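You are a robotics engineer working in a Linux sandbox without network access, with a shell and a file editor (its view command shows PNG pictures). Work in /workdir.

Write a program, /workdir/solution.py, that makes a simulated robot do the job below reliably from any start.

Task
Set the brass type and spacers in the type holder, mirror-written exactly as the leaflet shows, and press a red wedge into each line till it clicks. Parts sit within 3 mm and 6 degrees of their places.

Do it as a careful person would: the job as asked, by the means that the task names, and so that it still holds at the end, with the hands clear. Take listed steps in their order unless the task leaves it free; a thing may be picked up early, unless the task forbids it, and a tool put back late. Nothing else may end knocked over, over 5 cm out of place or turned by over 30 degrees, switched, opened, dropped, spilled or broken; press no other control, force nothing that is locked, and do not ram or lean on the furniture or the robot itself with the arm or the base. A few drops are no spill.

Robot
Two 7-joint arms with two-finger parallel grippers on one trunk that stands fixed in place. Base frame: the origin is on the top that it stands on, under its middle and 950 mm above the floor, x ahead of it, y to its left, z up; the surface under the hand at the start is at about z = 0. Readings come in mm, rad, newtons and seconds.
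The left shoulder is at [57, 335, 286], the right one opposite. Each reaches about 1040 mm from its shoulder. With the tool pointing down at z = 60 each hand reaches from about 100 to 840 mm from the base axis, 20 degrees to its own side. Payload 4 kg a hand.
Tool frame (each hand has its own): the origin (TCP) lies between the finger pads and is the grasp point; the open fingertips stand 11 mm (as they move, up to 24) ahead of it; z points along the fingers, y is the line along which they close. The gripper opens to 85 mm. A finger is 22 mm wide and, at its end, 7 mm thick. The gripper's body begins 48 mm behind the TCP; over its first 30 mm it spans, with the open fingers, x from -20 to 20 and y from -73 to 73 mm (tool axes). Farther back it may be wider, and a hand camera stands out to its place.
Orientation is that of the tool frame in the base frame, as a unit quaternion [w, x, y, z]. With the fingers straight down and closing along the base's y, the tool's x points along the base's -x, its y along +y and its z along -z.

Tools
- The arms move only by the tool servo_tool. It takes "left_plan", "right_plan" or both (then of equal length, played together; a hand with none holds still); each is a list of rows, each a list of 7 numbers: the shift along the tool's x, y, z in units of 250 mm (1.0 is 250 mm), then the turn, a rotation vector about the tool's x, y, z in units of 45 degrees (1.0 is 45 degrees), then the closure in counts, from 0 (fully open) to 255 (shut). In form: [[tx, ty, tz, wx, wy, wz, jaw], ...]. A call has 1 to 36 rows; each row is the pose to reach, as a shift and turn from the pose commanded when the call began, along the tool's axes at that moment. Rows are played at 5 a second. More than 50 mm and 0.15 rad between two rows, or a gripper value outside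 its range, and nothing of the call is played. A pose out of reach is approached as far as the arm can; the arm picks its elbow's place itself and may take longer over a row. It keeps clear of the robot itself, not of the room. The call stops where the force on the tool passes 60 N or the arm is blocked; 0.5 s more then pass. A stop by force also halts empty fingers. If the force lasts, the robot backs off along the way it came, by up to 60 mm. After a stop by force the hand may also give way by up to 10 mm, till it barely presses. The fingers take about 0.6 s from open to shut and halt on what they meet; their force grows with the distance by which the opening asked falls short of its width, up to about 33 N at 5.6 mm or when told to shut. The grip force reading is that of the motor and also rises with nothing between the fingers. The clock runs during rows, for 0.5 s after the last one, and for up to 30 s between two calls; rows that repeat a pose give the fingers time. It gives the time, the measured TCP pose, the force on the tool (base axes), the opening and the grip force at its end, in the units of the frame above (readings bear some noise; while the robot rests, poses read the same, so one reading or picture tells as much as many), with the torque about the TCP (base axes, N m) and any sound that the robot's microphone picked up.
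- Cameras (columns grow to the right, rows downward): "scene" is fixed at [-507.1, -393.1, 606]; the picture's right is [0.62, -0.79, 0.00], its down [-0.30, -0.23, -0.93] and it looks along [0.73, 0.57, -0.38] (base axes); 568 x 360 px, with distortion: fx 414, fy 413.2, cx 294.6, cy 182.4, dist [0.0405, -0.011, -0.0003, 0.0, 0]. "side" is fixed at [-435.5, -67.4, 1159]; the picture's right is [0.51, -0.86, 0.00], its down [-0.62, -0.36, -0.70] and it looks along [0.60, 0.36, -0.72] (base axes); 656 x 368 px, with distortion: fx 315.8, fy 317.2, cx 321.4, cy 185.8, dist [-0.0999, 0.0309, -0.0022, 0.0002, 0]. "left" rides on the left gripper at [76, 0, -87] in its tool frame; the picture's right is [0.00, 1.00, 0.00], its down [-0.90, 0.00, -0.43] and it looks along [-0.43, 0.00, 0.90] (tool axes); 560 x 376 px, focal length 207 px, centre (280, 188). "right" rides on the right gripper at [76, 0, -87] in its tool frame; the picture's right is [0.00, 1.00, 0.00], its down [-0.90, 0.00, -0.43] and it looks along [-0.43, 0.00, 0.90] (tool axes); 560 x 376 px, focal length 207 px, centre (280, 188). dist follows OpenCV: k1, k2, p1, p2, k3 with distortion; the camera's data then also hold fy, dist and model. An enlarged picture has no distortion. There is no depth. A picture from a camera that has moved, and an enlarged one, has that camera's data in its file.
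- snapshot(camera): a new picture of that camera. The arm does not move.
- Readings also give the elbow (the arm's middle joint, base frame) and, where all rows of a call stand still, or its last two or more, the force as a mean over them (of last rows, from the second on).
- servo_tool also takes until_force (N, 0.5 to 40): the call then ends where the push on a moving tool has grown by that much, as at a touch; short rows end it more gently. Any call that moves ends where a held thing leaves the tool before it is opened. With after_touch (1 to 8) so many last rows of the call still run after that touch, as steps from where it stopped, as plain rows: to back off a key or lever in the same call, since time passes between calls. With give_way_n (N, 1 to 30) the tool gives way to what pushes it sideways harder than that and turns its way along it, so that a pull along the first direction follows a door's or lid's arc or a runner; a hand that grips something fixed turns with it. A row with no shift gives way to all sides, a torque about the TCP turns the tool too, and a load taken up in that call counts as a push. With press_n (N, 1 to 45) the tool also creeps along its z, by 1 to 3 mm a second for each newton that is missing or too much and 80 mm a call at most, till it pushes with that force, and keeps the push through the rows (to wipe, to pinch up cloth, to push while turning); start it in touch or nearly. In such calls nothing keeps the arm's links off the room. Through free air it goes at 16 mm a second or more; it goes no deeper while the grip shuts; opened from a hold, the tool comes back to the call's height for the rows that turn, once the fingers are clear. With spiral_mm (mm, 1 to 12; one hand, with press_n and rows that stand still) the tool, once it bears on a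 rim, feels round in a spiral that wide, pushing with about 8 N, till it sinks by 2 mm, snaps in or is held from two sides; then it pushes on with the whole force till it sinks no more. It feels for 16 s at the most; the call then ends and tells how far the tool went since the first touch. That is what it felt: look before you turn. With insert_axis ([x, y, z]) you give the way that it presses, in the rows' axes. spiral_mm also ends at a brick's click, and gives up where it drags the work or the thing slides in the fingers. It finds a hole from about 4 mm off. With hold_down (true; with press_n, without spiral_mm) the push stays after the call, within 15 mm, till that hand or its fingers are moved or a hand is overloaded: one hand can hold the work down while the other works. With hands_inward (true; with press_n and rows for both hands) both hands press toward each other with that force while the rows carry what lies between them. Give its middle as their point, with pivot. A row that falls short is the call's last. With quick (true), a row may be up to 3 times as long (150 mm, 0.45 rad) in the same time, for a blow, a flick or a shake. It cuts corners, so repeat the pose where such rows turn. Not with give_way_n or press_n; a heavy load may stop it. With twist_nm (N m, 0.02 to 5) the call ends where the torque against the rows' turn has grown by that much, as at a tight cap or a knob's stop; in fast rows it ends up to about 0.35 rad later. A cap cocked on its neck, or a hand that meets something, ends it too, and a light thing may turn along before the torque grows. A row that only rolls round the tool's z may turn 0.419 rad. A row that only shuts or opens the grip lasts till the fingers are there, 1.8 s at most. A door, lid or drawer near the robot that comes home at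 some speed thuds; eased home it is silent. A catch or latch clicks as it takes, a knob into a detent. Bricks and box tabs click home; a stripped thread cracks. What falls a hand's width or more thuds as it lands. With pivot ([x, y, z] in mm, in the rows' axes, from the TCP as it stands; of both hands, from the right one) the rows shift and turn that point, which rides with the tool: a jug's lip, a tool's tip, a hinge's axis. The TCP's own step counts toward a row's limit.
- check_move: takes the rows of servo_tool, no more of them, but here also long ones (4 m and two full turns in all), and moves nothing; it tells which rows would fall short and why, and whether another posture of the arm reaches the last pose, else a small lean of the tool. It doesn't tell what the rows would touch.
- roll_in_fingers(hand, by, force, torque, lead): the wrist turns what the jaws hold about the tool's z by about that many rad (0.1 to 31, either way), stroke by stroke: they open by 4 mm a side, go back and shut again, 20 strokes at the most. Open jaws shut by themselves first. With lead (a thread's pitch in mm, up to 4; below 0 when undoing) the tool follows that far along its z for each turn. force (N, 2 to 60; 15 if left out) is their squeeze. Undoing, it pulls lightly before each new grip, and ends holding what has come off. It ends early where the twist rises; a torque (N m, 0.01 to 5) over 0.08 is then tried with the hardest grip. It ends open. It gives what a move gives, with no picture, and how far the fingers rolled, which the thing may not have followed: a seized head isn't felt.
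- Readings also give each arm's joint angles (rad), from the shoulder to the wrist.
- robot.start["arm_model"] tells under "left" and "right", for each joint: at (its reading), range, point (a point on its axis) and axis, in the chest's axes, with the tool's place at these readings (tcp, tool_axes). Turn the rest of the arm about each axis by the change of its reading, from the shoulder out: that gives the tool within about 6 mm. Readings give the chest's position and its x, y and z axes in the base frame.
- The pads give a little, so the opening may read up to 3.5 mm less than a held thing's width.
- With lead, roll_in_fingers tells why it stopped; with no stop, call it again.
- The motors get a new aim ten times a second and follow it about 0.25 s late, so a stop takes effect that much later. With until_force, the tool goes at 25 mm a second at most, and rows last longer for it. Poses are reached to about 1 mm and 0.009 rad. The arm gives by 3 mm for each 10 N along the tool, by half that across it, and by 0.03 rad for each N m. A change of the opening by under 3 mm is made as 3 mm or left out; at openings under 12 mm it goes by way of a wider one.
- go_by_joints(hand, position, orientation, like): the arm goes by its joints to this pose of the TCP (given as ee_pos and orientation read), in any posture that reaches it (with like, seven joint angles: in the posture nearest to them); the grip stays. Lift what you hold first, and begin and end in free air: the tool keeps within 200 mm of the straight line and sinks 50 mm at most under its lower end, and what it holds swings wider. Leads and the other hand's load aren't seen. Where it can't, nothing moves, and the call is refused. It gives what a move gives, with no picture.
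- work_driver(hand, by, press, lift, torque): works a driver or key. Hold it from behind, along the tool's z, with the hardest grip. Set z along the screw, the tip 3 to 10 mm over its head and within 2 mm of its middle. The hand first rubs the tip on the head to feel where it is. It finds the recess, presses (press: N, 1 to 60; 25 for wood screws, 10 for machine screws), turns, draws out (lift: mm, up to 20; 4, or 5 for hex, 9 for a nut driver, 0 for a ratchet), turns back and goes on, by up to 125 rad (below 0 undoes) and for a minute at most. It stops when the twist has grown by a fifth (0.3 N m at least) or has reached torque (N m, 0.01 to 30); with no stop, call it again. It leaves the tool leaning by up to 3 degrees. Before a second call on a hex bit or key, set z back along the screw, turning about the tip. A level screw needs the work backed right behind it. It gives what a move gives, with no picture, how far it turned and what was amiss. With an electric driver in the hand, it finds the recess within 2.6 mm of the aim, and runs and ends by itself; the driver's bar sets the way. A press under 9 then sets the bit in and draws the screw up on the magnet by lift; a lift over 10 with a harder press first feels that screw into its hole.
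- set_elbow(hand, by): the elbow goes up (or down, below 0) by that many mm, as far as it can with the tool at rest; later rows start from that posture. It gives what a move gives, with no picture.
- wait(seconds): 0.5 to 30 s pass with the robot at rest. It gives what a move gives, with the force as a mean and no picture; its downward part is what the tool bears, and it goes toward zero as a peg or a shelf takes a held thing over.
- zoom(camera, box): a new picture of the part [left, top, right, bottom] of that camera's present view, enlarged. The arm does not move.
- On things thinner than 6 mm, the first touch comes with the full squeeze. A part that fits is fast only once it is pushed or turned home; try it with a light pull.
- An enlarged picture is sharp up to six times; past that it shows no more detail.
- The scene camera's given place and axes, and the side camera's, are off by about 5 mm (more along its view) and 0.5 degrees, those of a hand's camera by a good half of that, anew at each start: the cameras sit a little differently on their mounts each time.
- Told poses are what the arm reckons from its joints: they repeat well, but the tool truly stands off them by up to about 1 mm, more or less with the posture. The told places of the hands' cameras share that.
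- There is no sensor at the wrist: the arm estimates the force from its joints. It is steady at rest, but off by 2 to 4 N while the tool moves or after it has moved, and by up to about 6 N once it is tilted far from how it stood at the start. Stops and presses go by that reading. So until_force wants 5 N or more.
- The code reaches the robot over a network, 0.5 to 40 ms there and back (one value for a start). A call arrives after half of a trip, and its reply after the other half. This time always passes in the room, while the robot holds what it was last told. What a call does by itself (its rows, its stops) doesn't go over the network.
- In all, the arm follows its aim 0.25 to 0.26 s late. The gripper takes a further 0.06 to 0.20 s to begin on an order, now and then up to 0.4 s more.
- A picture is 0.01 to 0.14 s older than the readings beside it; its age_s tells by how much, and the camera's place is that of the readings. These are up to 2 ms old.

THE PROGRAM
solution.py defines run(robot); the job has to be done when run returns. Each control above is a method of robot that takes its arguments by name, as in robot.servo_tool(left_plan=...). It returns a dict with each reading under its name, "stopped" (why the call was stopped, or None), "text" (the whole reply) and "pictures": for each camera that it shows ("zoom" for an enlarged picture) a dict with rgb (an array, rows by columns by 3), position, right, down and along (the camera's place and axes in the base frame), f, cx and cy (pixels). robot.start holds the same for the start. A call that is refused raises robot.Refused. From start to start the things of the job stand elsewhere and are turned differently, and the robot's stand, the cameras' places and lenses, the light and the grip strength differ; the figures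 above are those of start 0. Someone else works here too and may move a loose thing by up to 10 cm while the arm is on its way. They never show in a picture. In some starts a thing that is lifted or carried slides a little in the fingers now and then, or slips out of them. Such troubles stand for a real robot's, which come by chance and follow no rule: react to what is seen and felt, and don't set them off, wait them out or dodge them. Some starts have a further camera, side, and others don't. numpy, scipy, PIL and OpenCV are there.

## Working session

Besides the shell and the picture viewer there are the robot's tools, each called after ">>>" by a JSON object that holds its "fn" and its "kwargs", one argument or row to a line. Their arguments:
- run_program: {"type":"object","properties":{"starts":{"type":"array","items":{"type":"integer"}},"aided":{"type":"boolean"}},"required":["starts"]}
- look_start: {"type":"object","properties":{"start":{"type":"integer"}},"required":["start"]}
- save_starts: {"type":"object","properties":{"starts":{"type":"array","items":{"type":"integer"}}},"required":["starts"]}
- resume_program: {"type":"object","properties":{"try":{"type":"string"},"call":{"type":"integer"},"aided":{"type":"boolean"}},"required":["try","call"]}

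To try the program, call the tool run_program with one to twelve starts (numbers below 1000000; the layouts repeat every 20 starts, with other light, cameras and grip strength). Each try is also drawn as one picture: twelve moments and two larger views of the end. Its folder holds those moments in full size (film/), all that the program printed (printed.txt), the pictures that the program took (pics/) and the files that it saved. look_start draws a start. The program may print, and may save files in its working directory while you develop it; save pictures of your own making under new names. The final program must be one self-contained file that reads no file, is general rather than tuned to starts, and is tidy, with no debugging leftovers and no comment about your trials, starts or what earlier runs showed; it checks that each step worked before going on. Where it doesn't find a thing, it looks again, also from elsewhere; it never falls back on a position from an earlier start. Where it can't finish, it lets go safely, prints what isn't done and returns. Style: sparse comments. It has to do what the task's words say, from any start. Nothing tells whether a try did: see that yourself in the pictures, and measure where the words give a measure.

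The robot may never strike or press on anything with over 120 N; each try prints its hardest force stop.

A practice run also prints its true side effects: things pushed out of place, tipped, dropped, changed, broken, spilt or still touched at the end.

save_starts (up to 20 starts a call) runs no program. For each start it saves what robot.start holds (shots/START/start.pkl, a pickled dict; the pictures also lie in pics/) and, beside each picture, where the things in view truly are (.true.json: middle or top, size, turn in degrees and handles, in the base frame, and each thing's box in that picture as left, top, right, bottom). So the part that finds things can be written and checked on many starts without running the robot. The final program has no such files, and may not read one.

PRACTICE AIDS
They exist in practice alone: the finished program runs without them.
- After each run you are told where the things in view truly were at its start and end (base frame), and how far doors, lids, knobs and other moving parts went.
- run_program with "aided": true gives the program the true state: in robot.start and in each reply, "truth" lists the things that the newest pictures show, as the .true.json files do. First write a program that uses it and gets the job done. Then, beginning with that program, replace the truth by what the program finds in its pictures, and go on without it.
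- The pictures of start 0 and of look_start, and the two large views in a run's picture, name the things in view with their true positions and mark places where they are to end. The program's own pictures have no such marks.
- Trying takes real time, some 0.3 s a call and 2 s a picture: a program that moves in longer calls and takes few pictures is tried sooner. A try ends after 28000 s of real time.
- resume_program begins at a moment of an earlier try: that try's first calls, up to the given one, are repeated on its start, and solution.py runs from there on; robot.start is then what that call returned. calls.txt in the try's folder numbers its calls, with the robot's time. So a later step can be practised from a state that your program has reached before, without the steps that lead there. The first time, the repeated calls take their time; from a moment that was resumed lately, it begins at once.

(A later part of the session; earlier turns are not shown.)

```bash
cd /workdir; cat > dump.py <<'E'
import json,glob,pickle,sys
for s in range(20):
    d=pickle.load(open(f'shots/{s}/start.pkl','rb'))
    print('=====',s,d['left_ee_pos'],d['left_orientation'],d['right_ee_pos'],d['right_orientation'],d['chest position'],list(d['pictures']))
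    T={}
    for f in glob.glob(f'shots/{s}/pics/*.true.json'):
        for t in json.load(open(f))['things']:
            T[(t['name'],tuple(t['centre']))]=t
    for k in sorted(T):
        t=T[k]; print('  ',t['name'].replace('brass letter ',''),[int(x) for x in t['centre']],[int(x) for x in t['size']],int(t['yaw']),t['tilt'],[int(x) for x in t['foot_top_z']],{a:b for a,b in t.items() if a not in('name','centre','size','yaw','tilt','foot_top_z','box')} or '')
E
python3 dump.py
```

```text
===== 0 [527.5, 286.0, 276.8] [0.0, 0.002, 1.0, -0.001] [427.6, -169.2, 349.0] [0.0, 0.0, 1.0, 0.0] [-0.0, -0.1, 285.7] ['scene', 'right', 'left', 'side']
   a [201, -30, 9] [18, 21, 23] -97 90 [0, 18] 
   b [395, -55, 21] [17, 21, 23] -90 0 [9, 32] 
   i [217, -120, 12] [9, 21, 23] 3 0 [0, 23] 
   m [208, -86, 10] [19, 21, 23] -88 90 [0, 19] 
   m [345, 27, 10] [19, 21, 23] -67 90 [0, 19] 
   n [352, -100, 21] [15, 21, 23] -27 0 [9, 32] 
   o [348, -175, 21] [19, 21, 23] -90 0 [9, 32] 
   o [348, -135, 21] [19, 21, 23] -90 0 [9, 32] 
   o [401, -134, 21] [19, 21, 23] -173 0 [9, 32] 
   r [246, -224, 21] [17, 21, 23] 91 0 [9, 32] 
   s [301, -15, 21] [16, 21, 23] -90 0 [9, 32] 
   t [301, -55, 21] [14, 21, 23] -90 0 [9, 32] 
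   u [265, -170, 21] [16, 21, 23] -22 0 [9, 32] 
   thin spacer [299, -167, 19] [8, 21, 20] 11 0 [9, 29] 
   type holder [319, 142, 13] [185, 88, 25] -95 0 [0, 25] 
   wide spacer [301, -215, 19] [27, 21, 20] -90 0 [9, 29] 
===== 1 [424.1, 177.8, 254.3] [0.0, 0.0, 1.0, 0.0] [444.1, -118.4, 290.6] [0.0, 0.0, 1.0, 0.0] [-0.1, -0.2, 285.8] ['scene', 'right', 'left', 'side']
   a [410, -6, 21] [18, 21, 23] 33 0 [9, 32] 
   b [364, 26, 21] [17, 21, 23] -95 0 [9, 32] 
   i [409, -90, 21] [9, 21, 23] -88 0 [9, 32] 
   m [269, 73, 12] [19, 21, 23] -10 0 [0, 23] 
   m [411, -170, 21] [19, 21, 23] -88 0 [9, 32] 
   n [262, -21, 21] [15, 21, 23] 77 0 [9, 32] 
   o [276, -134, 21] [19, 21, 23] -172 0 [9, 32] 
   o [362, -92, 21] [19, 21, 23] -88 0 [9, 32] 
   o [371, -20, 21] [19, 21, 23] -94 0 [9, 32] 
   r [364, -172, 21] [17, 21, 23] -88 0 [9, 32] 
   s [208, -63, 11] [16, 21, 23] 91 90 [0, 21] 
   t [313, -13, 21] [14, 21, 23] -88 0 [9, 32] 
   u [321, -132, 21] [16, 21, 23] 94 0 [9, 32] 
   thin spacer [227, 80, 10] [8, 21, 20] 31 0 [0, 20] 
   type holder [300, 190, 13] [185, 88, 25] -90 0 [0, 25] 
   wide spacer [318, -173, 19] [27, 21, 20] -88 0 [9, 29] 
===== 2 [456.3, 429.8, 327.0] [0.0, 0.0, 1.0, 0.0] [374.1, -45.4, 324.8] [0.001, 0.001, 1.0, 0.001] [-0.1, 0.1, 285.7] ['scene', 'right', 'left', 'side']
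   a [446, 135, 21] [18, 21, 23] -90 0 [9, 32] 
   b [446, 95, 21] [17, 21, 23] -90 0 [9, 32] 
   i [310, -17, 21] [9, 21, 23] -4 0 [9, 32] 
   m [259, 161, 10] [19, 21, 23] -45 90 [0, 19] 
   m [445, -65, 21] [19, 21, 23] -90 0 [9, 32] 
   n [398, 95, 21] [15, 21, 23] -90 0 [9, 32] 
   o [313, -66, 21] [19, 21, 23] -122 0 [9, 32] 
   o [398, -25, 21] [19, 21, 23] -90 0 [9, 32] 
   o [410, 134, 21] [19, 21, 23] 12 0 [9, 32] 
   r [398, -65, 21] [17, 21, 23] -90 0 [9, 32] 
   s [402, 59, 21] [16, 21, 23] 64 0 [9, 32] 
   t [307, 176, 12] [14, 21, 23] -92 0 [0, 23] 
   u [351, 55, 21] [16, 21, 23] -90 0 [9, 32] 
   thin spacer [351, -25, 19] [8, 21, 20] -90 0 [9, 29] 
   type holder [368, 294, 13] [185, 88, 25] -86 0 [0, 25] 
   wide spacer [351, -65, 19] [27, 21, 20] -90 0 [9, 29] 
===== 3 [451.6, 302.9, 264.1] [0.0, 0.0, 1.0, 0.0] [433.3, -155.0, 320.5] [0.0, 0.0, 1.0, 0.0] [0.1, -0.2, 285.6] ['scene', 'right', 'left', 'side']
   a [463, 79, 21] [18, 21, 23] -93 0 [9, 32] 
   b [461, 40, 21] [17, 21, 23] -93 0 [9, 32] 
   i [456, -40, 21] [9, 21, 23] -93 0 [9, 32] 
   m [266, 94, 12] [19, 21, 23] -93 0 [0, 23] 
   m [451, -120, 21] [19, 21, 23] -93 0 [9, 32] 
   n [328, 43, 21] [15, 21, 23] -165 0 [9, 32] 
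   o [360, 130, 11] [19, 21, 23] -159 90 [0, 21] 
   o [409, -38, 21] [19, 21, 23] -93 0 [9, 32] 
   o [411, 2, 21] [19, 21, 23] -93 0 [9, 32] 
   r [400, -84, 21] [17, 21, 23] -72 0 [9, 32] 
   s [314, 7, 21] [16, 21, 23] 62 0 [9, 32] 
   t [357, 2, 21] [14, 21, 23] 89 0 [9, 32] 
   u [417, 87, 21] [16, 21, 23] 12 0 [9, 32] 
   thin spacer [360, -75, 19] [8, 21, 20] -93 0 [9, 29] 
   type holder [358, 243, 13] [185, 88, 25] -92 0 [0, 25] 
   wide spacer [357, -115, 19] [27, 21, 20] -93 0 [9, 29] 
===== 4 [442.4, 125.0, 323.0] [0.0, 0.001, 1.0, -0.001] [373.9, -267.9, 343.5] [0.0, 0.001, 1.0, 0.001] [0.0, 0.1, 285.8] ['scene', 'right', 'left', 'side']
   a [353, -140, 21] [18, 21, 23] -137 0 [9, 32] 
   b [310, -28, 12] [17, 21, 23] 148 0 [0, 23] 
   i [309, -152, 21] [9, 21, 23] -107 0 [9, 32] 
   m [349, -65, 21] [19, 21, 23] -90 0 [9, 32] 
   m [396, -265, 21] [19, 21, 23] -90 0 [9, 32] 
   n [349, -105, 21] [15, 21, 23] -90 0 [9, 32] 
   o [206, -55, 9] [19, 21, 23] 156 90 [0, 19] 
   o [253, -25, 12] [19, 21, 23] 90 0 [0, 23] 
   o [349, -225, 21] [19, 21, 23] -90 0 [9, 32] 
   r [349, -265, 21] [17, 21, 23] -90 0 [9, 32] 
   s [196, -124, 11] [16, 21, 23] 100 90 [0, 21] 
   t [350, -184, 21] [14, 21, 23] -47 0 [9, 32] 
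   u [300, -69, 21] [16, 21, 23] 39 0 [9, 32] 
   thin spacer [302, -225, 19] [8, 21, 20] -90 0 [9, 29] 
   type holder [301, 95, 13] [185, 88, 25] -86 0 [0, 25] 
   wide spacer [302, -265, 19] [27, 21, 20] -90 0 [9, 29] 
===== 5 [507.7, 194.3, 266.8] [0.0, 0.0, 1.0, 0.0] [439.7, -134.0, 350.4] [0.0, 0.0, 1.0, 0.0] [-0.1, 0.1, 285.7] ['scene', 'right', 'left', 'side']
   a [445, 15, 21] [18, 21, 23] -90 0 [9, 32] 
   b [445, -25, 21] [17, 21, 23] -90 0 [9, 32] 
   i [303, -102, 21] [9, 21, 23] 128 0 [9, 32] 
   m [347, -144, 21] [19, 21, 23] 16 0 [9, 32] 
   m [388, -184, 21] [19, 21, 23] -86 0 [9, 32] 
   n [398, -25, 21] [15, 21, 23] -90 0 [9, 32] 
   o [357, 64, 12] [19, 21, 23] -94 0 [0, 23] 
   o [405, -140, 21] [19, 21, 23] 82 0 [9, 32] 
   o [438, -190, 21] [19, 21, 23] -160 0 [9, 32] 
   r [258, -35, 9] [17, 21, 23] 71 90 [0, 17] 
   s [364, -70, 21] [16, 21, 23] 0 0 [9, 32] 
   t [351, -25, 21] [14, 21, 23] -90 0 [9, 32] 
   u [309, -178, 21] [16, 21, 23] -80 0 [9, 32] 
   thin spacer [299, -138, 19] [8, 21, 20] -40 0 [9, 29] 
   type holder [375, 189, 13] [185, 88, 25] -88 0 [0, 25] 
   wide spacer [351, -185, 19] [27, 21, 20] -90 0 [9, 29] 
===== 6 [462.4, 285.3, 257.6] [0.0, 0.0, 1.0, 0.001] [443.4, -119.6, 274.3] [0.0, 0.0, 1.0, 0.0] [-0.0, -0.1, 285.7] ['scene', 'right', 'left', 'side']
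   a [396, 85, 21] [18, 21, 23] -90 0 [9, 32] 
   b [353, 120, 12] [17, 21, 23] 104 0 [0, 23] 
   i [395, -35, 21] [9, 21, 23] -90 0 [9, 32] 
   m [349, 85, 21] [19, 21, 23] -90 0 [9, 32] 
   m [395, -115, 21] [19, 21, 23] -90 0 [9, 32] 
   n [382, 39, 21] [15, 21, 23] -177 0 [9, 32] 
   o [264, 13, 21] [19, 21, 23] 86 0 [9, 32] 
   o [348, -35, 21] [19, 21, 23] -90 0 [9, 32] 
   o [348, 5, 21] [19, 21, 23] -90 0 [9, 32] 
   r [348, -115, 21] [17, 21, 23] -90 0 [9, 32] 
   s [315, -2, 21] [16, 21, 23] -178 0 [9, 32] 
   t [302, 45, 21] [14, 21, 23] -90 0 [9, 32] 
   u [217, 63, 12] [16, 21, 23] -2 0 [0, 23] 
   thin spacer [401, 134, 10] [8, 21, 20] -161 0 [0, 20] 
   type holder [316, 243, 13] [185, 88, 25] -95 0 [0, 25] 
   wide spacer [253, -119, 19] [27, 21, 20] -85 0 [9, 29] 
===== 7 [426.5, 171.4, 270.9] [0.001, 0.001, 1.0, -0.001] [433.4, -153.5, 351.8] [0.001, 0.0, 1.0, 0.001] [-0.1, -0.0, 285.7] ['scene', 'right', 'left', 'side']
   a [438, 81, 12] [18, 21, 23] -32 0 [0, 23] 
   b [369, 28, 21] [17, 21, 23] 97 0 [9, 32] 
   i [319, -135, 21] [9, 21, 23] -132 0 [9, 32] 
   m [416, 26, 21] [19, 21, 23] -94 0 [9, 32] 
   m [448, -177, 21] [19, 21, 23] -94 0 [9, 32] 
   n [413, -14, 21] [15, 21, 23] -94 0 [9, 32] 
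   o [405, -133, 21] [19, 21, 23] -94 0 [9, 32] 
   o [407, -93, 21] [19, 21, 23] -94 0 [9, 32] 
   o [410, -53, 21] [19, 21, 23] -94 0 [9, 32] 
   r [462, -17, 21] [17, 21, 23] -121 0 [9, 32] 
   s [364, -124, 21] [16, 21, 23] 155 0 [9, 32] 
   t [366, -10, 21] [14, 21, 23] -94 0 [9, 32] 
   u [354, -55, 21] [16, 21, 23] -40 0 [9, 32] 
   thin spacer [267, -26, 10] [8, 21, 20] 163 0 [0, 20] 
   type holder [348, 197, 13] [185, 88, 25] -90 0 [0, 25] 
   wide spacer [355, -170, 19] [27, 21, 20] -94 0 [9, 29] 
===== 8 [543.0, 11.8, 287.0] [0.0, 0.0, 1.0, 0.0] [392.0, -376.9, 343.5] [0.0, 0.001, 1.0, 0.0] [-0.1, 0.0, 285.8] ['scene', 'right', 'left', 'side']
   a [394, -99, 21] [18, 21, 23] 113 0 [9, 32] 
   b [410, -23, 12] [17, 21, 23] -95 0 [0, 23] 
   i [200, -44, 5] [9, 21, 23] 96 90 [0, 9] 
   m [348, -65, 21] [19, 21, 23] -90 0 [9, 32] 
   m [395, -265, 21] [19, 21, 23] -90 0 [9, 32] 
   n [348, -105, 21] [15, 21, 23] -90 0 [9, 32] 
   o [348, -225, 21] [19, 21, 23] -90 0 [9, 32] 
   o [348, -185, 21] [19, 21, 23] -90 0 [9, 32] 
   o [404, -190, 21] [19, 21, 23] 66 0 [9, 32] 
   r [348, -265, 21] [17, 21, 23] -90 0 [9, 32] 
   s [323, -28, 12] [16, 21, 23] 91 0 [0, 23] 
   t [301, -105, 21] [14, 21, 23] -90 0 [9, 32] 
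   u [209, -122, 8] [16, 21, 23] 176 90 [0, 16] 
   thin spacer [301, -225, 19] [8, 21, 20] -90 0 [9, 29] 
   type holder [294, 96, 13] [185, 88, 25] -92 0 [0, 25] 
   wide spacer [301, -265, 19] [27, 21, 20] -90 0 [9, 29] 
===== 9 [372.5, 270.2, 320.3] [0.0, 0.0, 1.0, -0.002] [373.0, -50.1, 320.4] [0.0, 0.0, 1.0, 0.001] [0.0, -0.0, 285.7] ['scene', 'right', 'left', 'side']
   a [446, 135, 21] [18, 21, 23] -90 0 [9, 32] 
   b [446, 95, 21] [17, 21, 23] -90 0 [9, 32] 
   i [362, -53, 21] [9, 21, 23] 103 0 [9, 32] 
   m [445, -65, 21] [19, 21, 23] -90 0 [9, 32] 
   m [461, 171, 12] [19, 21, 23] -113 0 [0, 23] 
   n [377, 184, 8] [15, 21, 23] -5 90 [0, 15] 
   o [399, 15, 21] [19, 21, 23] -90 0 [9, 32] 
   o [399, 55, 21] [19, 21, 23] -90 0 [9, 32] 
   o [400, -65, 21] [19, 21, 23] -19 0 [9, 32] 
   r [359, -17, 21] [17, 21, 23] 95 0 [9, 32] 
   s [352, 135, 21] [16, 21, 23] -90 0 [9, 32] 
   t [352, 95, 21] [14, 21, 23] -90 0 [9, 32] 
   u [306, -65, 21] [16, 21, 23] -50 0 [9, 32] 
   thin spacer [312, -16, 19] [8, 21, 20] -127 0 [9, 29] 
   type holder [365, 296, 13] [185, 88, 25] -86 0 [0, 25] 
   wide spacer [422, 171, 10] [27, 21, 20] 177 0 [0, 20] 
===== 10 [442.9, 123.1, 309.4] [0.0, 0.0, 1.0, 0.0] [410.9, -206.3, 347.3] [0.0, 0.0, 1.0, 0.001] [0.0, -0.1, 285.7] ['scene', 'right', 'left', 'side']
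   a [264, -117, 12] [18, 21, 23] 8 0 [0, 23] 
   b [446, -55, 21] [17, 21, 23] -90 0 [9, 32] 
   i [446, -135, 21] [9, 21, 23] -90 0 [9, 32] 
   m [399, -15, 21] [19, 21, 23] -90 0 [9, 32] 
   m [446, -215, 21] [19, 21, 23] -90 0 [9, 32] 
   n [416, 23, 12] [15, 21, 23] -60 0 [0, 23] 
   o [247, -52, 9] [19, 21, 23] -153 90 [0, 19] 
   o [346, -46, 21] [19, 21, 23] 90 0 [9, 32] 
   o [453, 30, 12] [19, 21, 23] -1 0 [0, 23] 
   r [399, -215, 21] [17, 21, 23] -90 0 [9, 32] 
   s [352, -15, 21] [16, 21, 23] -90 0 [9, 32] 
   t [358, -169, 21] [14, 21, 23] -147 0 [9, 32] 
   u [392, -52, 21] [16, 21, 23] -25 0 [9, 32] 
   thin spacer [350, -127, 19] [8, 21, 20] -9 0 [9, 29] 
   type holder [350, 140, 13] [185, 88, 25] -90 0 [0, 25] 
   wide spacer [296, -219, 19] [27, 21, 20] -101 0 [9, 29] 
===== 11 [419.5, 188.8, 294.6] [0.0, 0.0, 1.0, 0.0] [426.2, -172.4, 330.0] [0.0, 0.0, 1.0, 0.001] [-0.1, -0.1, 285.9] ['scene', 'right', 'left', 'side']
   a [395, -15, 21] [18, 21, 23] -90 0 [9, 32] 
   b [395, -55, 21] [17, 21, 23] -90 0 [9, 32] 
   i [256, -182, 21] [9, 21, 23] 1 0 [9, 32] 
   m [348, -15, 21] [19, 21, 23] -90 0 [9, 32] 
   m [395, -215, 21] [19, 21, 23] -90 0 [9, 32] 
   n [348, -55, 21] [15, 21, 23] -90 0 [9, 32] 
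   o [259, -100, 21] [19, 21, 23] 123 0 [9, 32] 
   o [299, 22, 12] [19, 21, 23] -121 0 [0, 23] 
   o [348, -95, 21] [19, 21, 23] -90 0 [9, 32] 
   r [389, -131, 21] [17, 21, 23] 31 0 [9, 32] 
   s [301, -15, 21] [16, 21, 23] -90 0 [9, 32] 
   t [301, -55, 21] [14, 21, 23] -90 0 [9, 32] 
   u [301, -95, 21] [16, 21, 23] -90 0 [9, 32] 
   thin spacer [349, 19, 10] [8, 21, 20] 89 0 [0, 20] 
   type holder [291, 143, 13] [185, 88, 25] -95 0 [0, 25] 
   wide spacer [306, -138, 19] [27, 21, 20] 7 0 [9, 29] 
===== 12 [512.5, 296.0, 297.7] [0.001, 0.0, 1.0, 0.0] [425.3, -175.8, 348.5] [0.001, 0.001, 1.0, 0.001] [0.0, 0.0, 285.9] ['scene', 'right', 'left', 'side']
   a [392, -6, 21] [18, 21, 23] -136 0 [9, 32] 
   b [313, 74, 12] [17, 21, 23] -176 0 [0, 23] 
   i [356, -123, 21] [9, 21, 23] 74 0 [9, 32] 
   m [399, 35, 21] [19, 21, 23] -90 0 [9, 32] 
   m [446, -165, 21] [19, 21, 23] -90 0 [9, 32] 
   n [299, -41, 21] [15, 21, 23] -37 0 [9, 32] 
   o [308, -162, 21] [19, 21, 23] -148 0 [9, 32] 
   o [399, -85, 21] [19, 21, 23] -90 0 [9, 32] 
   o [451, -89, 21] [19, 21, 23] -10 0 [9, 32] 
   r [399, -165, 21] [17, 21, 23] -90 0 [9, 32] 
   s [266, 28, 12] [16, 21, 23] -88 0 [0, 23] 
   t [276, 76, 12] [14, 21, 23] -107 0 [0, 23] 
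   u [352, -45, 21] [16, 21, 23] -90 0 [9, 32] 
   thin spacer [301, -87, 19] [8, 21, 20] -163 0 [9, 29] 
   type holder [350, 190, 13] [185, 88, 25] -90 0 [0, 25] 
   wide spacer [352, -165, 19] [27, 21, 20] -90 0 [9, 29] 
===== 13 [506.9, 336.3, 296.8] [0.0, 0.002, 1.0, 0.0] [451.7, -83.5, 296.5] [0.0, 0.0, 1.0, 0.0] [-0.1, 0.1, 285.6] ['scene', 'right', 'left', 'side']
   a [356, 78, 11] [18, 21, 23] -2 90 [0, 21] 
   b [297, -88, 21] [17, 21, 23] -92 0 [9, 32] 
   i [396, -24, 21] [9, 21, 23] -78 0 [9, 32] 
   m [348, 25, 21] [19, 21, 23] -90 0 [9, 32] 
   m [396, -175, 21] [19, 21, 23] -90 0 [9, 32] 
   n [339, -10, 21] [15, 21, 23] -89 0 [9, 32] 
   o [250, -100, 21] [19, 21, 23] 20 0 [9, 32] 
   o [253, -173, 21] [19, 21, 23] -24 0 [9, 32] 
   o [349, -95, 21] [19, 21, 23] -90 0 [9, 32] 
   r [344, -61, 21] [17, 21, 23] -88 0 [9, 32] 
   s [301, 25, 21] [16, 21, 23] -90 0 [9, 32] 
   t [387, 20, 21] [14, 21, 23] 156 0 [9, 32] 
   u [254, -24, 21] [16, 21, 23] 104 0 [9, 32] 
   thin spacer [302, -135, 19] [8, 21, 20] -90 0 [9, 29] 
   type holder [303, 191, 13] [185, 88, 25] -89 0 [0, 25] 
   wide spacer [302, -175, 19] [27, 21, 20] -90 0 [9, 29] 
===== 14 [500.3, 378.0, 245.7] [0.0, 0.0, 1.0, 0.0] [454.6, -67.6, 274.8] [0.001, 0.001, 1.0, -0.001] [-0.0, -0.1, 285.7] ['scene', 'right', 'left', 'side']
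   a [395, 83, 21] [18, 21, 23] -89 0 [9, 32] 
   b [396, 43, 21] [17, 21, 23] -89 0 [9, 32] 
   i [398, -37, 21] [9, 21, 23] -89 0 [9, 32] 
   m [348, 82, 21] [19, 21, 23] -89 0 [9, 32] 
   m [400, -117, 21] [19, 21, 23] -89 0 [9, 32] 
   n [349, 42, 21] [15, 21, 23] -89 0 [9, 32] 
   o [212, 92, 15] [19, 21, 23] -82 28 [0, 30] 
   o [347, 8, 21] [19, 21, 23] -179 0 [9, 32] 
   o [352, -78, 21] [19, 21, 23] -89 0 [9, 32] 
   r [353, -118, 21] [17, 21, 23] -89 0 [9, 32] 
   s [301, 80, 21] [16, 21, 23] -89 0 [9, 32] 
   t [302, 40, 21] [14, 21, 23] -89 0 [9, 32] 
   u [397, 131, 12] [16, 21, 23] -55 0 [0, 23] 
   thin spacer [343, 123, 10] [8, 21, 20] 62 0 [0, 20] 
   type holder [300, 240, 13] [185, 88, 25] -90 0 [0, 25] 
   wide spacer [258, -81, 19] [27, 21, 20] 118 0 [9, 29] 
===== 15 [486.0, 243.1, 311.9] [-0.002, 0.002, 1.0, -0.003] [442.5, -124.6, 322.5] [0.0, 0.0, 1.0, 0.0] [-0.1, 0.1, 285.7] ['scene', 'right', 'left', 'side']
   a [393, 28, 21] [18, 21, 23] 169 0 [9, 32] 
   b [452, 29, 21] [17, 21, 23] -45 0 [9, 32] 
   i [400, 74, 12] [9, 21, 23] 136 0 [0, 23] 
   m [295, -159, 21] [19, 21, 23] 107 0 [9, 32] 
   m [309, -5, 21] [19, 21, 23] -87 0 [9, 32] 
   n [399, -5, 21] [15, 21, 23] -90 0 [9, 32] 
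   o [398, -85, 21] [19, 21, 23] -90 0 [9, 32] 
   o [398, -45, 21] [19, 21, 23] -90 0 [9, 32] 
   o [399, -125, 21] [19, 21, 23] -90 0 [9, 32] 
   r [398, -165, 21] [17, 21, 23] -90 0 [9, 32] 
   s [263, 12, 15] [16, 21, 23] 73 28 [0, 30] 
   t [250, -56, 11] [14, 21, 23] 62 90 [0, 21] 
   u [351, -45, 21] [16, 21, 23] -90 0 [9, 32] 
   thin spacer [355, 44, 19] [8, 21, 20] 119 0 [9, 29] 
   type holder [350, 190, 13] [185, 88, 25] -90 0 [0, 25] 
   wide spacer [351, -165, 19] [27, 21, 20] -90 0 [9, 29] 
===== 16 [446.3, 110.5, 254.1] [0.0, 0.0, 1.0, 0.0] [403.7, -219.7, 349.6] [0.0, 0.0, 1.0, 0.0] [-0.1, 0.0, 286.0] ['scene', 'right', 'left', 'side']
   a [449, -28, 21] [18, 21, 23] -87 0 [9, 32] 
   b [341, 23, 12] [17, 21, 23] 87 0 [0, 23] 
   i [367, -162, 21] [9, 21, 23] -77 0 [9, 32] 
   m [402, -30, 21] [19, 21, 23] -87 0 [9, 32] 
   m [459, -228, 21] [19, 21, 23] -87 0 [9, 32] 
   n [353, -79, 21] [15, 21, 23] 178 0 [9, 32] 
   o [408, -150, 21] [19, 21, 23] -87 0 [9, 32] 
   o [410, -190, 21] [19, 21, 23] -87 0 [9, 32] 
   o [439, 34, 12] [19, 21, 23] -58 0 [0, 23] 
   r [414, -103, 21] [17, 21, 23] -5 0 [9, 32] 
   s [355, -32, 21] [16, 21, 23] -87 0 [9, 32] 
   t [378, 23, 12] [14, 21, 23] 127 0 [0, 23] 
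   u [359, -112, 21] [16, 21, 23] -87 0 [9, 32] 
   thin spacer [286, 28, 10] [8, 21, 20] 2 0 [0, 20] 
   type holder [350, 140, 13] [185, 88, 25] -90 0 [0, 25] 
   wide spacer [312, -158, 19] [27, 21, 20] 16 0 [9, 29] 
===== 17 [490.9, 232.8, 258.7] [0.0, 0.0, 1.0, -0.001] [423.6, -178.9, 257.6] [0.0, 0.0, 1.0, -0.001] [0.1, 0.2, 285.8] ['scene', 'right', 'left', 'side']
   a [445, 35, 21] [18, 21, 23] -90 0 [9, 32] 
   b [445, -5, 21] [17, 21, 23] -90 0 [9, 32] 
   i [445, -85, 21] [9, 21, 23] -90 0 [9, 32] 
   m [398, 35, 21] [19, 21, 23] -90 0 [9, 32] 
   m [445, -165, 21] [19, 21, 23] -90 0 [9, 32] 
   n [398, -5, 21] [15, 21, 23] -90 0 [9, 32] 
   o [263, -90, 16] [19, 21, 23] -32 20 [0, 31] 
   o [397, -85, 21] [19, 21, 23] -76 0 [9, 32] 
   o [398, -45, 21] [19, 21, 23] -90 0 [9, 32] 
   r [398, -165, 21] [17, 21, 23] -90 0 [9, 32] 
   s [303, -164, 21] [16, 21, 23] -2 0 [9, 32] 
   t [351, -5, 21] [14, 21, 23] -90 0 [9, 32] 
   u [443, 70, 12] [16, 21, 23] 1 0 [0, 23] 
   thin spacer [341, 71, 10] [8, 21, 20] 56 0 [0, 20] 
   type holder [355, 196, 13] [185, 88, 25] -94 0 [0, 25] 
   wide spacer [351, -165, 19] [27, 21, 20] -90 0 [9, 29] 
===== 18 [427.5, 168.7, 290.6] [0.0, 0.0, 1.0, 0.0] [492.1, -231.1, 278.6] [0.0, 0.001, 1.0, 0.001] [-0.1, -0.1, 285.8] ['scene', 'right', 'left', 'side']
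   a [251, -2, 11] [18, 21, 23] 90 90 [0, 21] 
   b [309, -20, 21] [17, 21, 23] -60 0 [9, 32] 
   i [356, -167, 21] [9, 21, 23] -121 0 [9, 32] 
   m [274, 33, 12] [19, 21, 23] -13 0 [0, 23] 
   m [445, -215, 21] [19, 21, 23] -90 0 [9, 32] 
   n [399, -130, 21] [15, 21, 23] 100 0 [9, 32] 
   o [313, -92, 21] [19, 21, 23] 61 0 [9, 32] 
   o [398, -175, 21] [19, 21, 23] -90 0 [9, 32] 
   o [456, -52, 21] [19, 21, 23] -179 0 [9, 32] 
   r [398, -215, 21] [17, 21, 23] -90 0 [9, 32] 
   s [406, -13, 21] [16, 21, 23] 79 0 [9, 32] 
   t [350, 21, 12] [14, 21, 23] 73 0 [0, 23] 
   u [354, -21, 21] [16, 21, 23] -132 0 [9, 32] 
   thin spacer [309, -221, 19] [8, 21, 20] -64 0 [9, 29] 
   type holder [357, 145, 13] [185, 88, 25] -84 0 [0, 25] 
   wide spacer [351, -215, 19] [27, 21, 20] -90 0 [9, 29] 
===== 19 [454.5, 71.8, 248.7] [0.0, -0.001, 1.0, -0.001] [442.6, -314.8, 287.9] [0.001, 0.0, 1.0, 0.001] [-0.1, -0.1, 285.9] ['scene', 'right', 'left', 'side']
   a [408, -71, 21] [18, 21, 23] -92 0 [9, 32] 
   b [382, -20, 12] [17, 21, 23] -40 0 [0, 23] 
   i [404, -191, 21] [9, 21, 23] -92 0 [9, 32] 
   m [299, -222, 21] [19, 21, 23] -10 0 [9, 32] 
   m [361, -70, 21] [19, 21, 23] -92 0 [9, 32] 
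   n [360, -110, 21] [15, 21, 23] -92 0 [9, 32] 
   o [216, -166, 12] [19, 21, 23] -77 0 [0, 23] 
   o [357, -190, 21] [19, 21, 23] -92 0 [9, 32] 
   o [359, -150, 21] [19, 21, 23] -92 0 [9, 32] 
   r [365, -227, 21] [17, 21, 23] -45 0 [9, 32] 
   s [314, -68, 21] [16, 21, 23] -92 0 [9, 32] 
   t [309, -27, 12] [14, 21, 23] -85 0 [0, 23] 
   u [310, -112, 21] [16, 21, 23] 18 0 [9, 32] 
   thin spacer [273, -118, 19] [8, 21, 20] 73 0 [9, 29] 
   type holder [300, 96, 13] [185, 88, 25] -90 0 [0, 25] 
   wide spacer [267, -267, 19] [27, 21, 20] 79 0 [9, 29] 
```

```bash
cd /workdir; cat > mont.py <<'E'
import sys,cv2,numpy as np
def mont(files,cols,out,scale=1.0,labels=None):
    ims=[cv2.imread(f) if isinstance(f,str) else f for f in files]
    ims=[cv2.resize(i,None,fx=scale,fy=scale,interpolation=cv2.INTER_CUBIC if scale>1 else cv2.INTER_AREA) for i in ims]
    h=max(i.shape[0] for i in ims); w=max(i.shape[1] for i in ims)
    rows=(len(ims)+cols-1)//cols
    M=np.zeros((rows*h,cols*w,3),np.uint8)
    for k,i in enumerate(ims):
        r,c=divmod(k,cols); M[r*h:r*h+i.shape[0],c*w:c*w+i.shape[1]]=i
        if labels: cv2.putText(M,str(labels[k]),(c*w+3,r*h+14),0,0.5,(0,255,255),1)
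    cv2.imwrite(out,M)
if __name__=='__main__':
    mont(sys.argv[4:],int(sys.argv[2]),sys.argv[1],float(sys.argv[3]))
E
mkdir -p v; python3 -c "
from mont import mont
mont([f'shots/{s}/pics/000_scene.png' for s in range(9)],3,'v/a.png',1,range(9))
mont([f'shots/{s}/pics/000_left.png' for s in range(9)],3,'v/b.png',1,range(9))
mont([f'shots/{s}/pics/000_right.png' for s in range(9)],3,'v/c.png',1,range(9))
"
```

```text
(no output)
```

View /workdir/v/a.png

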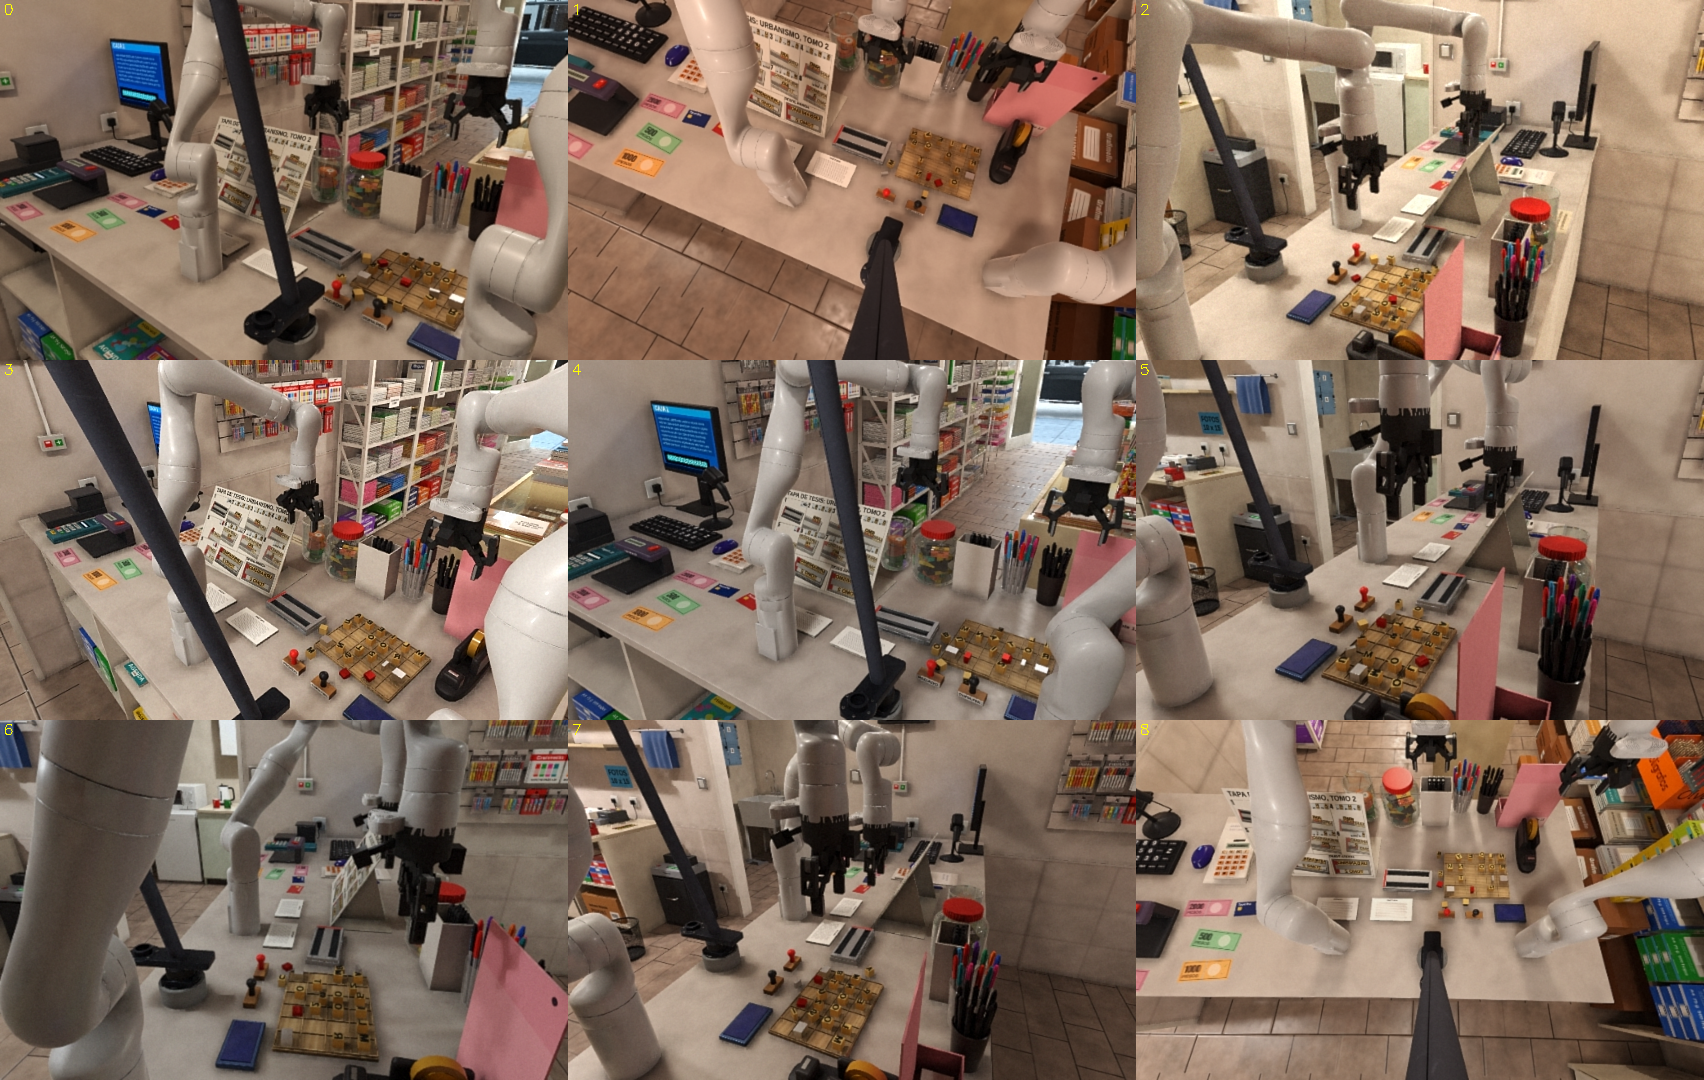

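View /workdir/v/b.png

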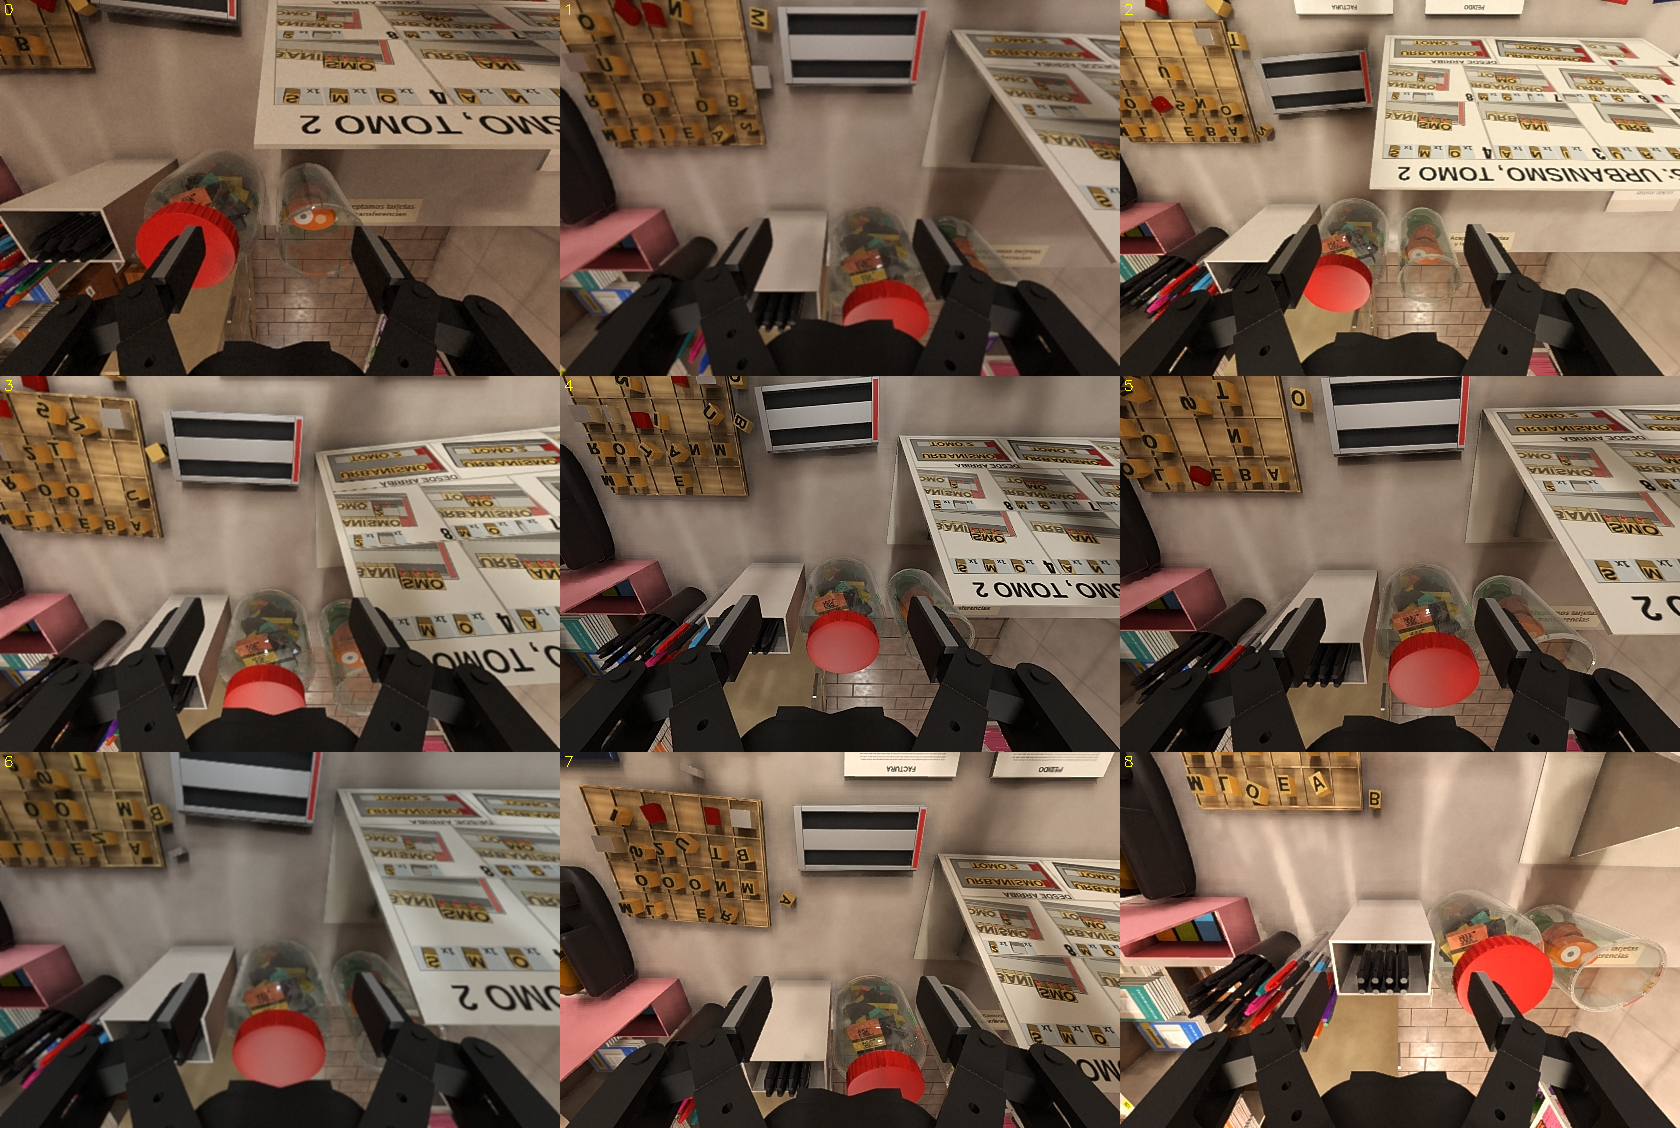

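View /workdir/v/c.png

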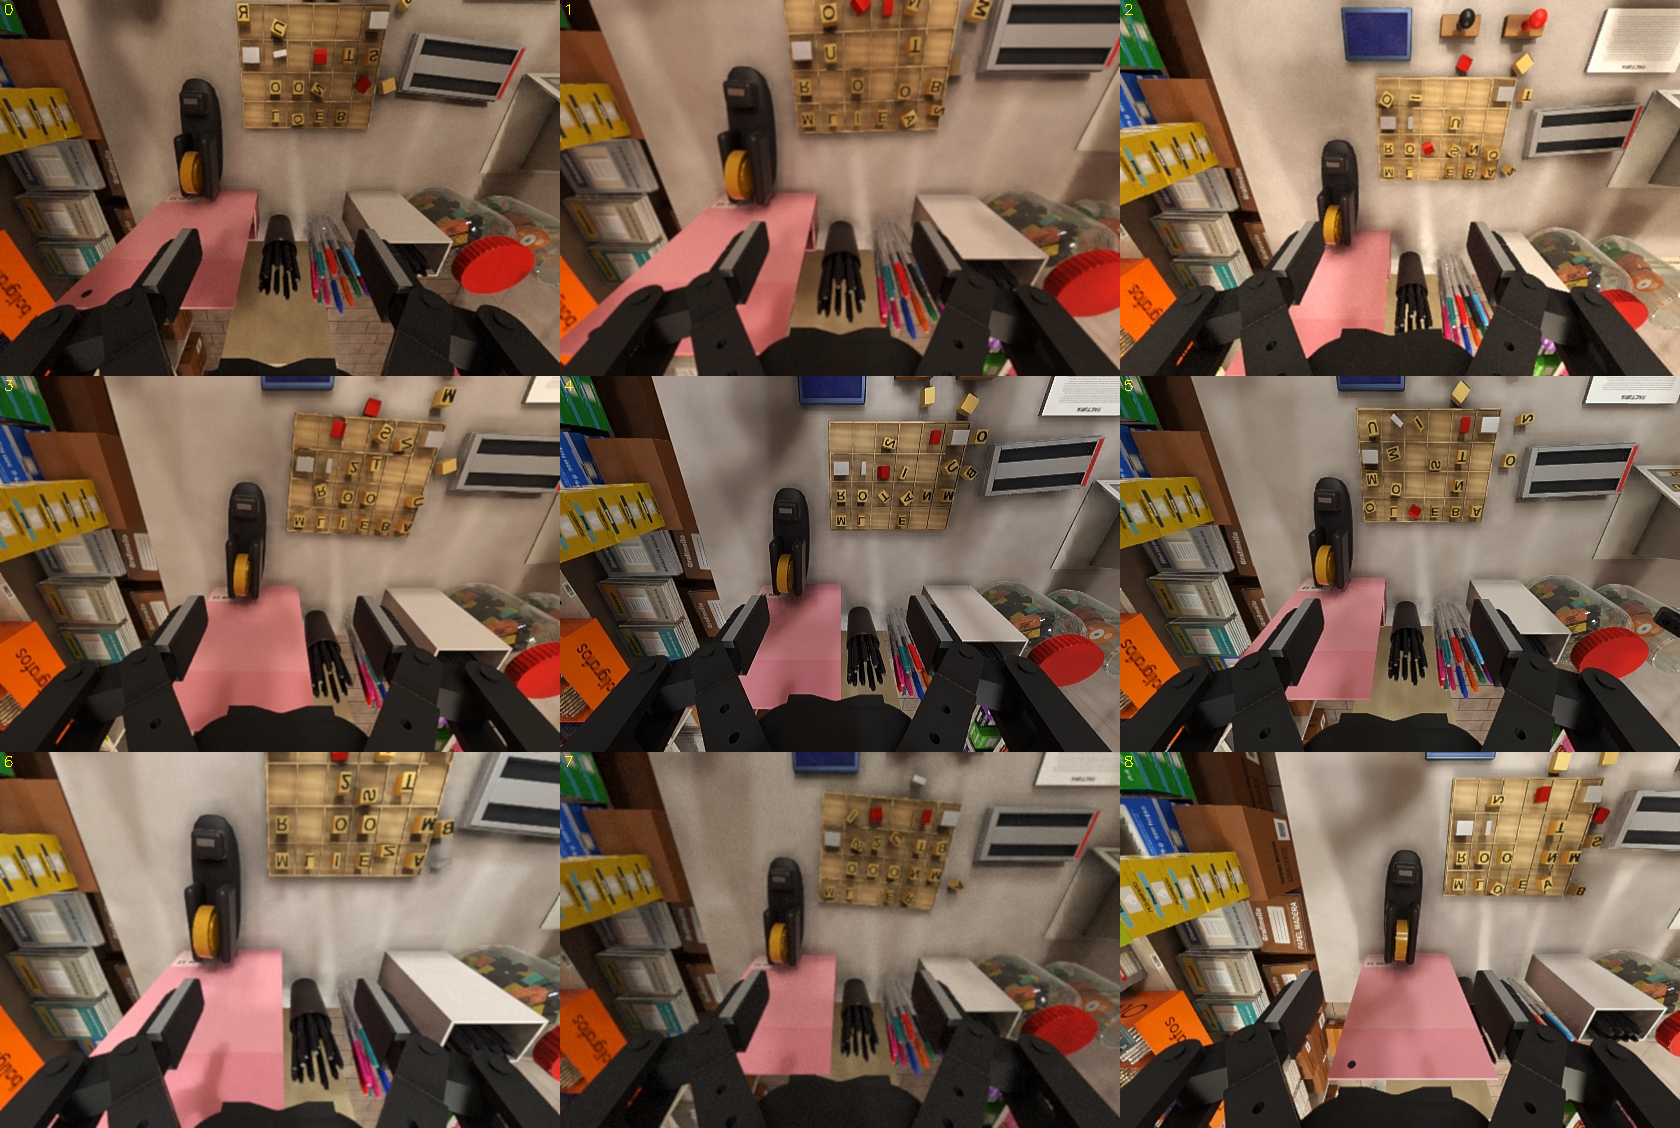

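```bash
cd /workdir; cat > solution.py <<'E'
import numpy as np, pickle, cv2
from scipy.spatial.transform import Rotation as Rot
def R_of(q): return Rot.from_quat([q[1],q[2],q[3],q[0]]).as_matrix()
def q_of(R):
    q=Rot.from_matrix(R).as_quat(); return [q[3],q[0],q[1],q[2]]
DOWN=np.diag([-1.,1,-1])
def run(robot):
    st=robot.start
    cur={h:(np.array(st[h+'_ee_pos'],float),R_of(st[h+'_orientation'])) for h in('left','right')}
    def go(h,p,R,jaw=0):
        p0,R0=cur[h]; p=np.array(p,float)
        d=R0.T@(p-p0); w=Rot.from_matrix(R0.T@R).as_rotvec()
        n=int(max(np.linalg.norm(d)/40,np.linalg.norm(w)/0.13))+1
        rows=[list(d*k/n/250)+list(w*k/n/(np.pi/4))+[jaw] for k in range(1,n+1)]
        r=robot.servo_tool(**{h+'_plan':rows})
        cur[h]=(p,R); print(r['text'], list(r['pictures'])); return r
    def keep(n,r):
        pickle.dump(r,open(n+'.pkl','wb'))
        for c,p in r['pictures'].items(): cv2.imwrite(f'{n}_{c}.png',p['rgb'][...,::-1])
    go('left',[330,330,300],DOWN)
    R=Rot.from_euler('y',-35,degrees=True).as_matrix()@DOWN
    r=go('left',[300,400,230],R)
    keep('e1',robot.snapshot(camera='left'))
    keep('e2',robot.zoom(camera='left',box=[140,0,420,188]))
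    keep('e3',robot.zoom(camera='left',box=[140,100,420,288]))
    keep('e3b',robot.zoom(camera='left',box=[240,100,333,163]))
    R=Rot.from_euler('y',25.6,degrees=True).as_matrix()@DOWN
    r=go('right',[300,-100,200],DOWN)
    keep('e4',robot.snapshot(camera='right'))
    keep('e5',robot.zoom(camera='right',box=[140,20,420,208]))
    r=go('right',[330,130,120],DOWN)
    keep('e6',robot.snapshot(camera='right'))
    keep('e7',robot.zoom(camera='right',box=[140,20,420,208]))
    r=go('right',[330,130,200],DOWN)
E
```

```text
(no output)
```

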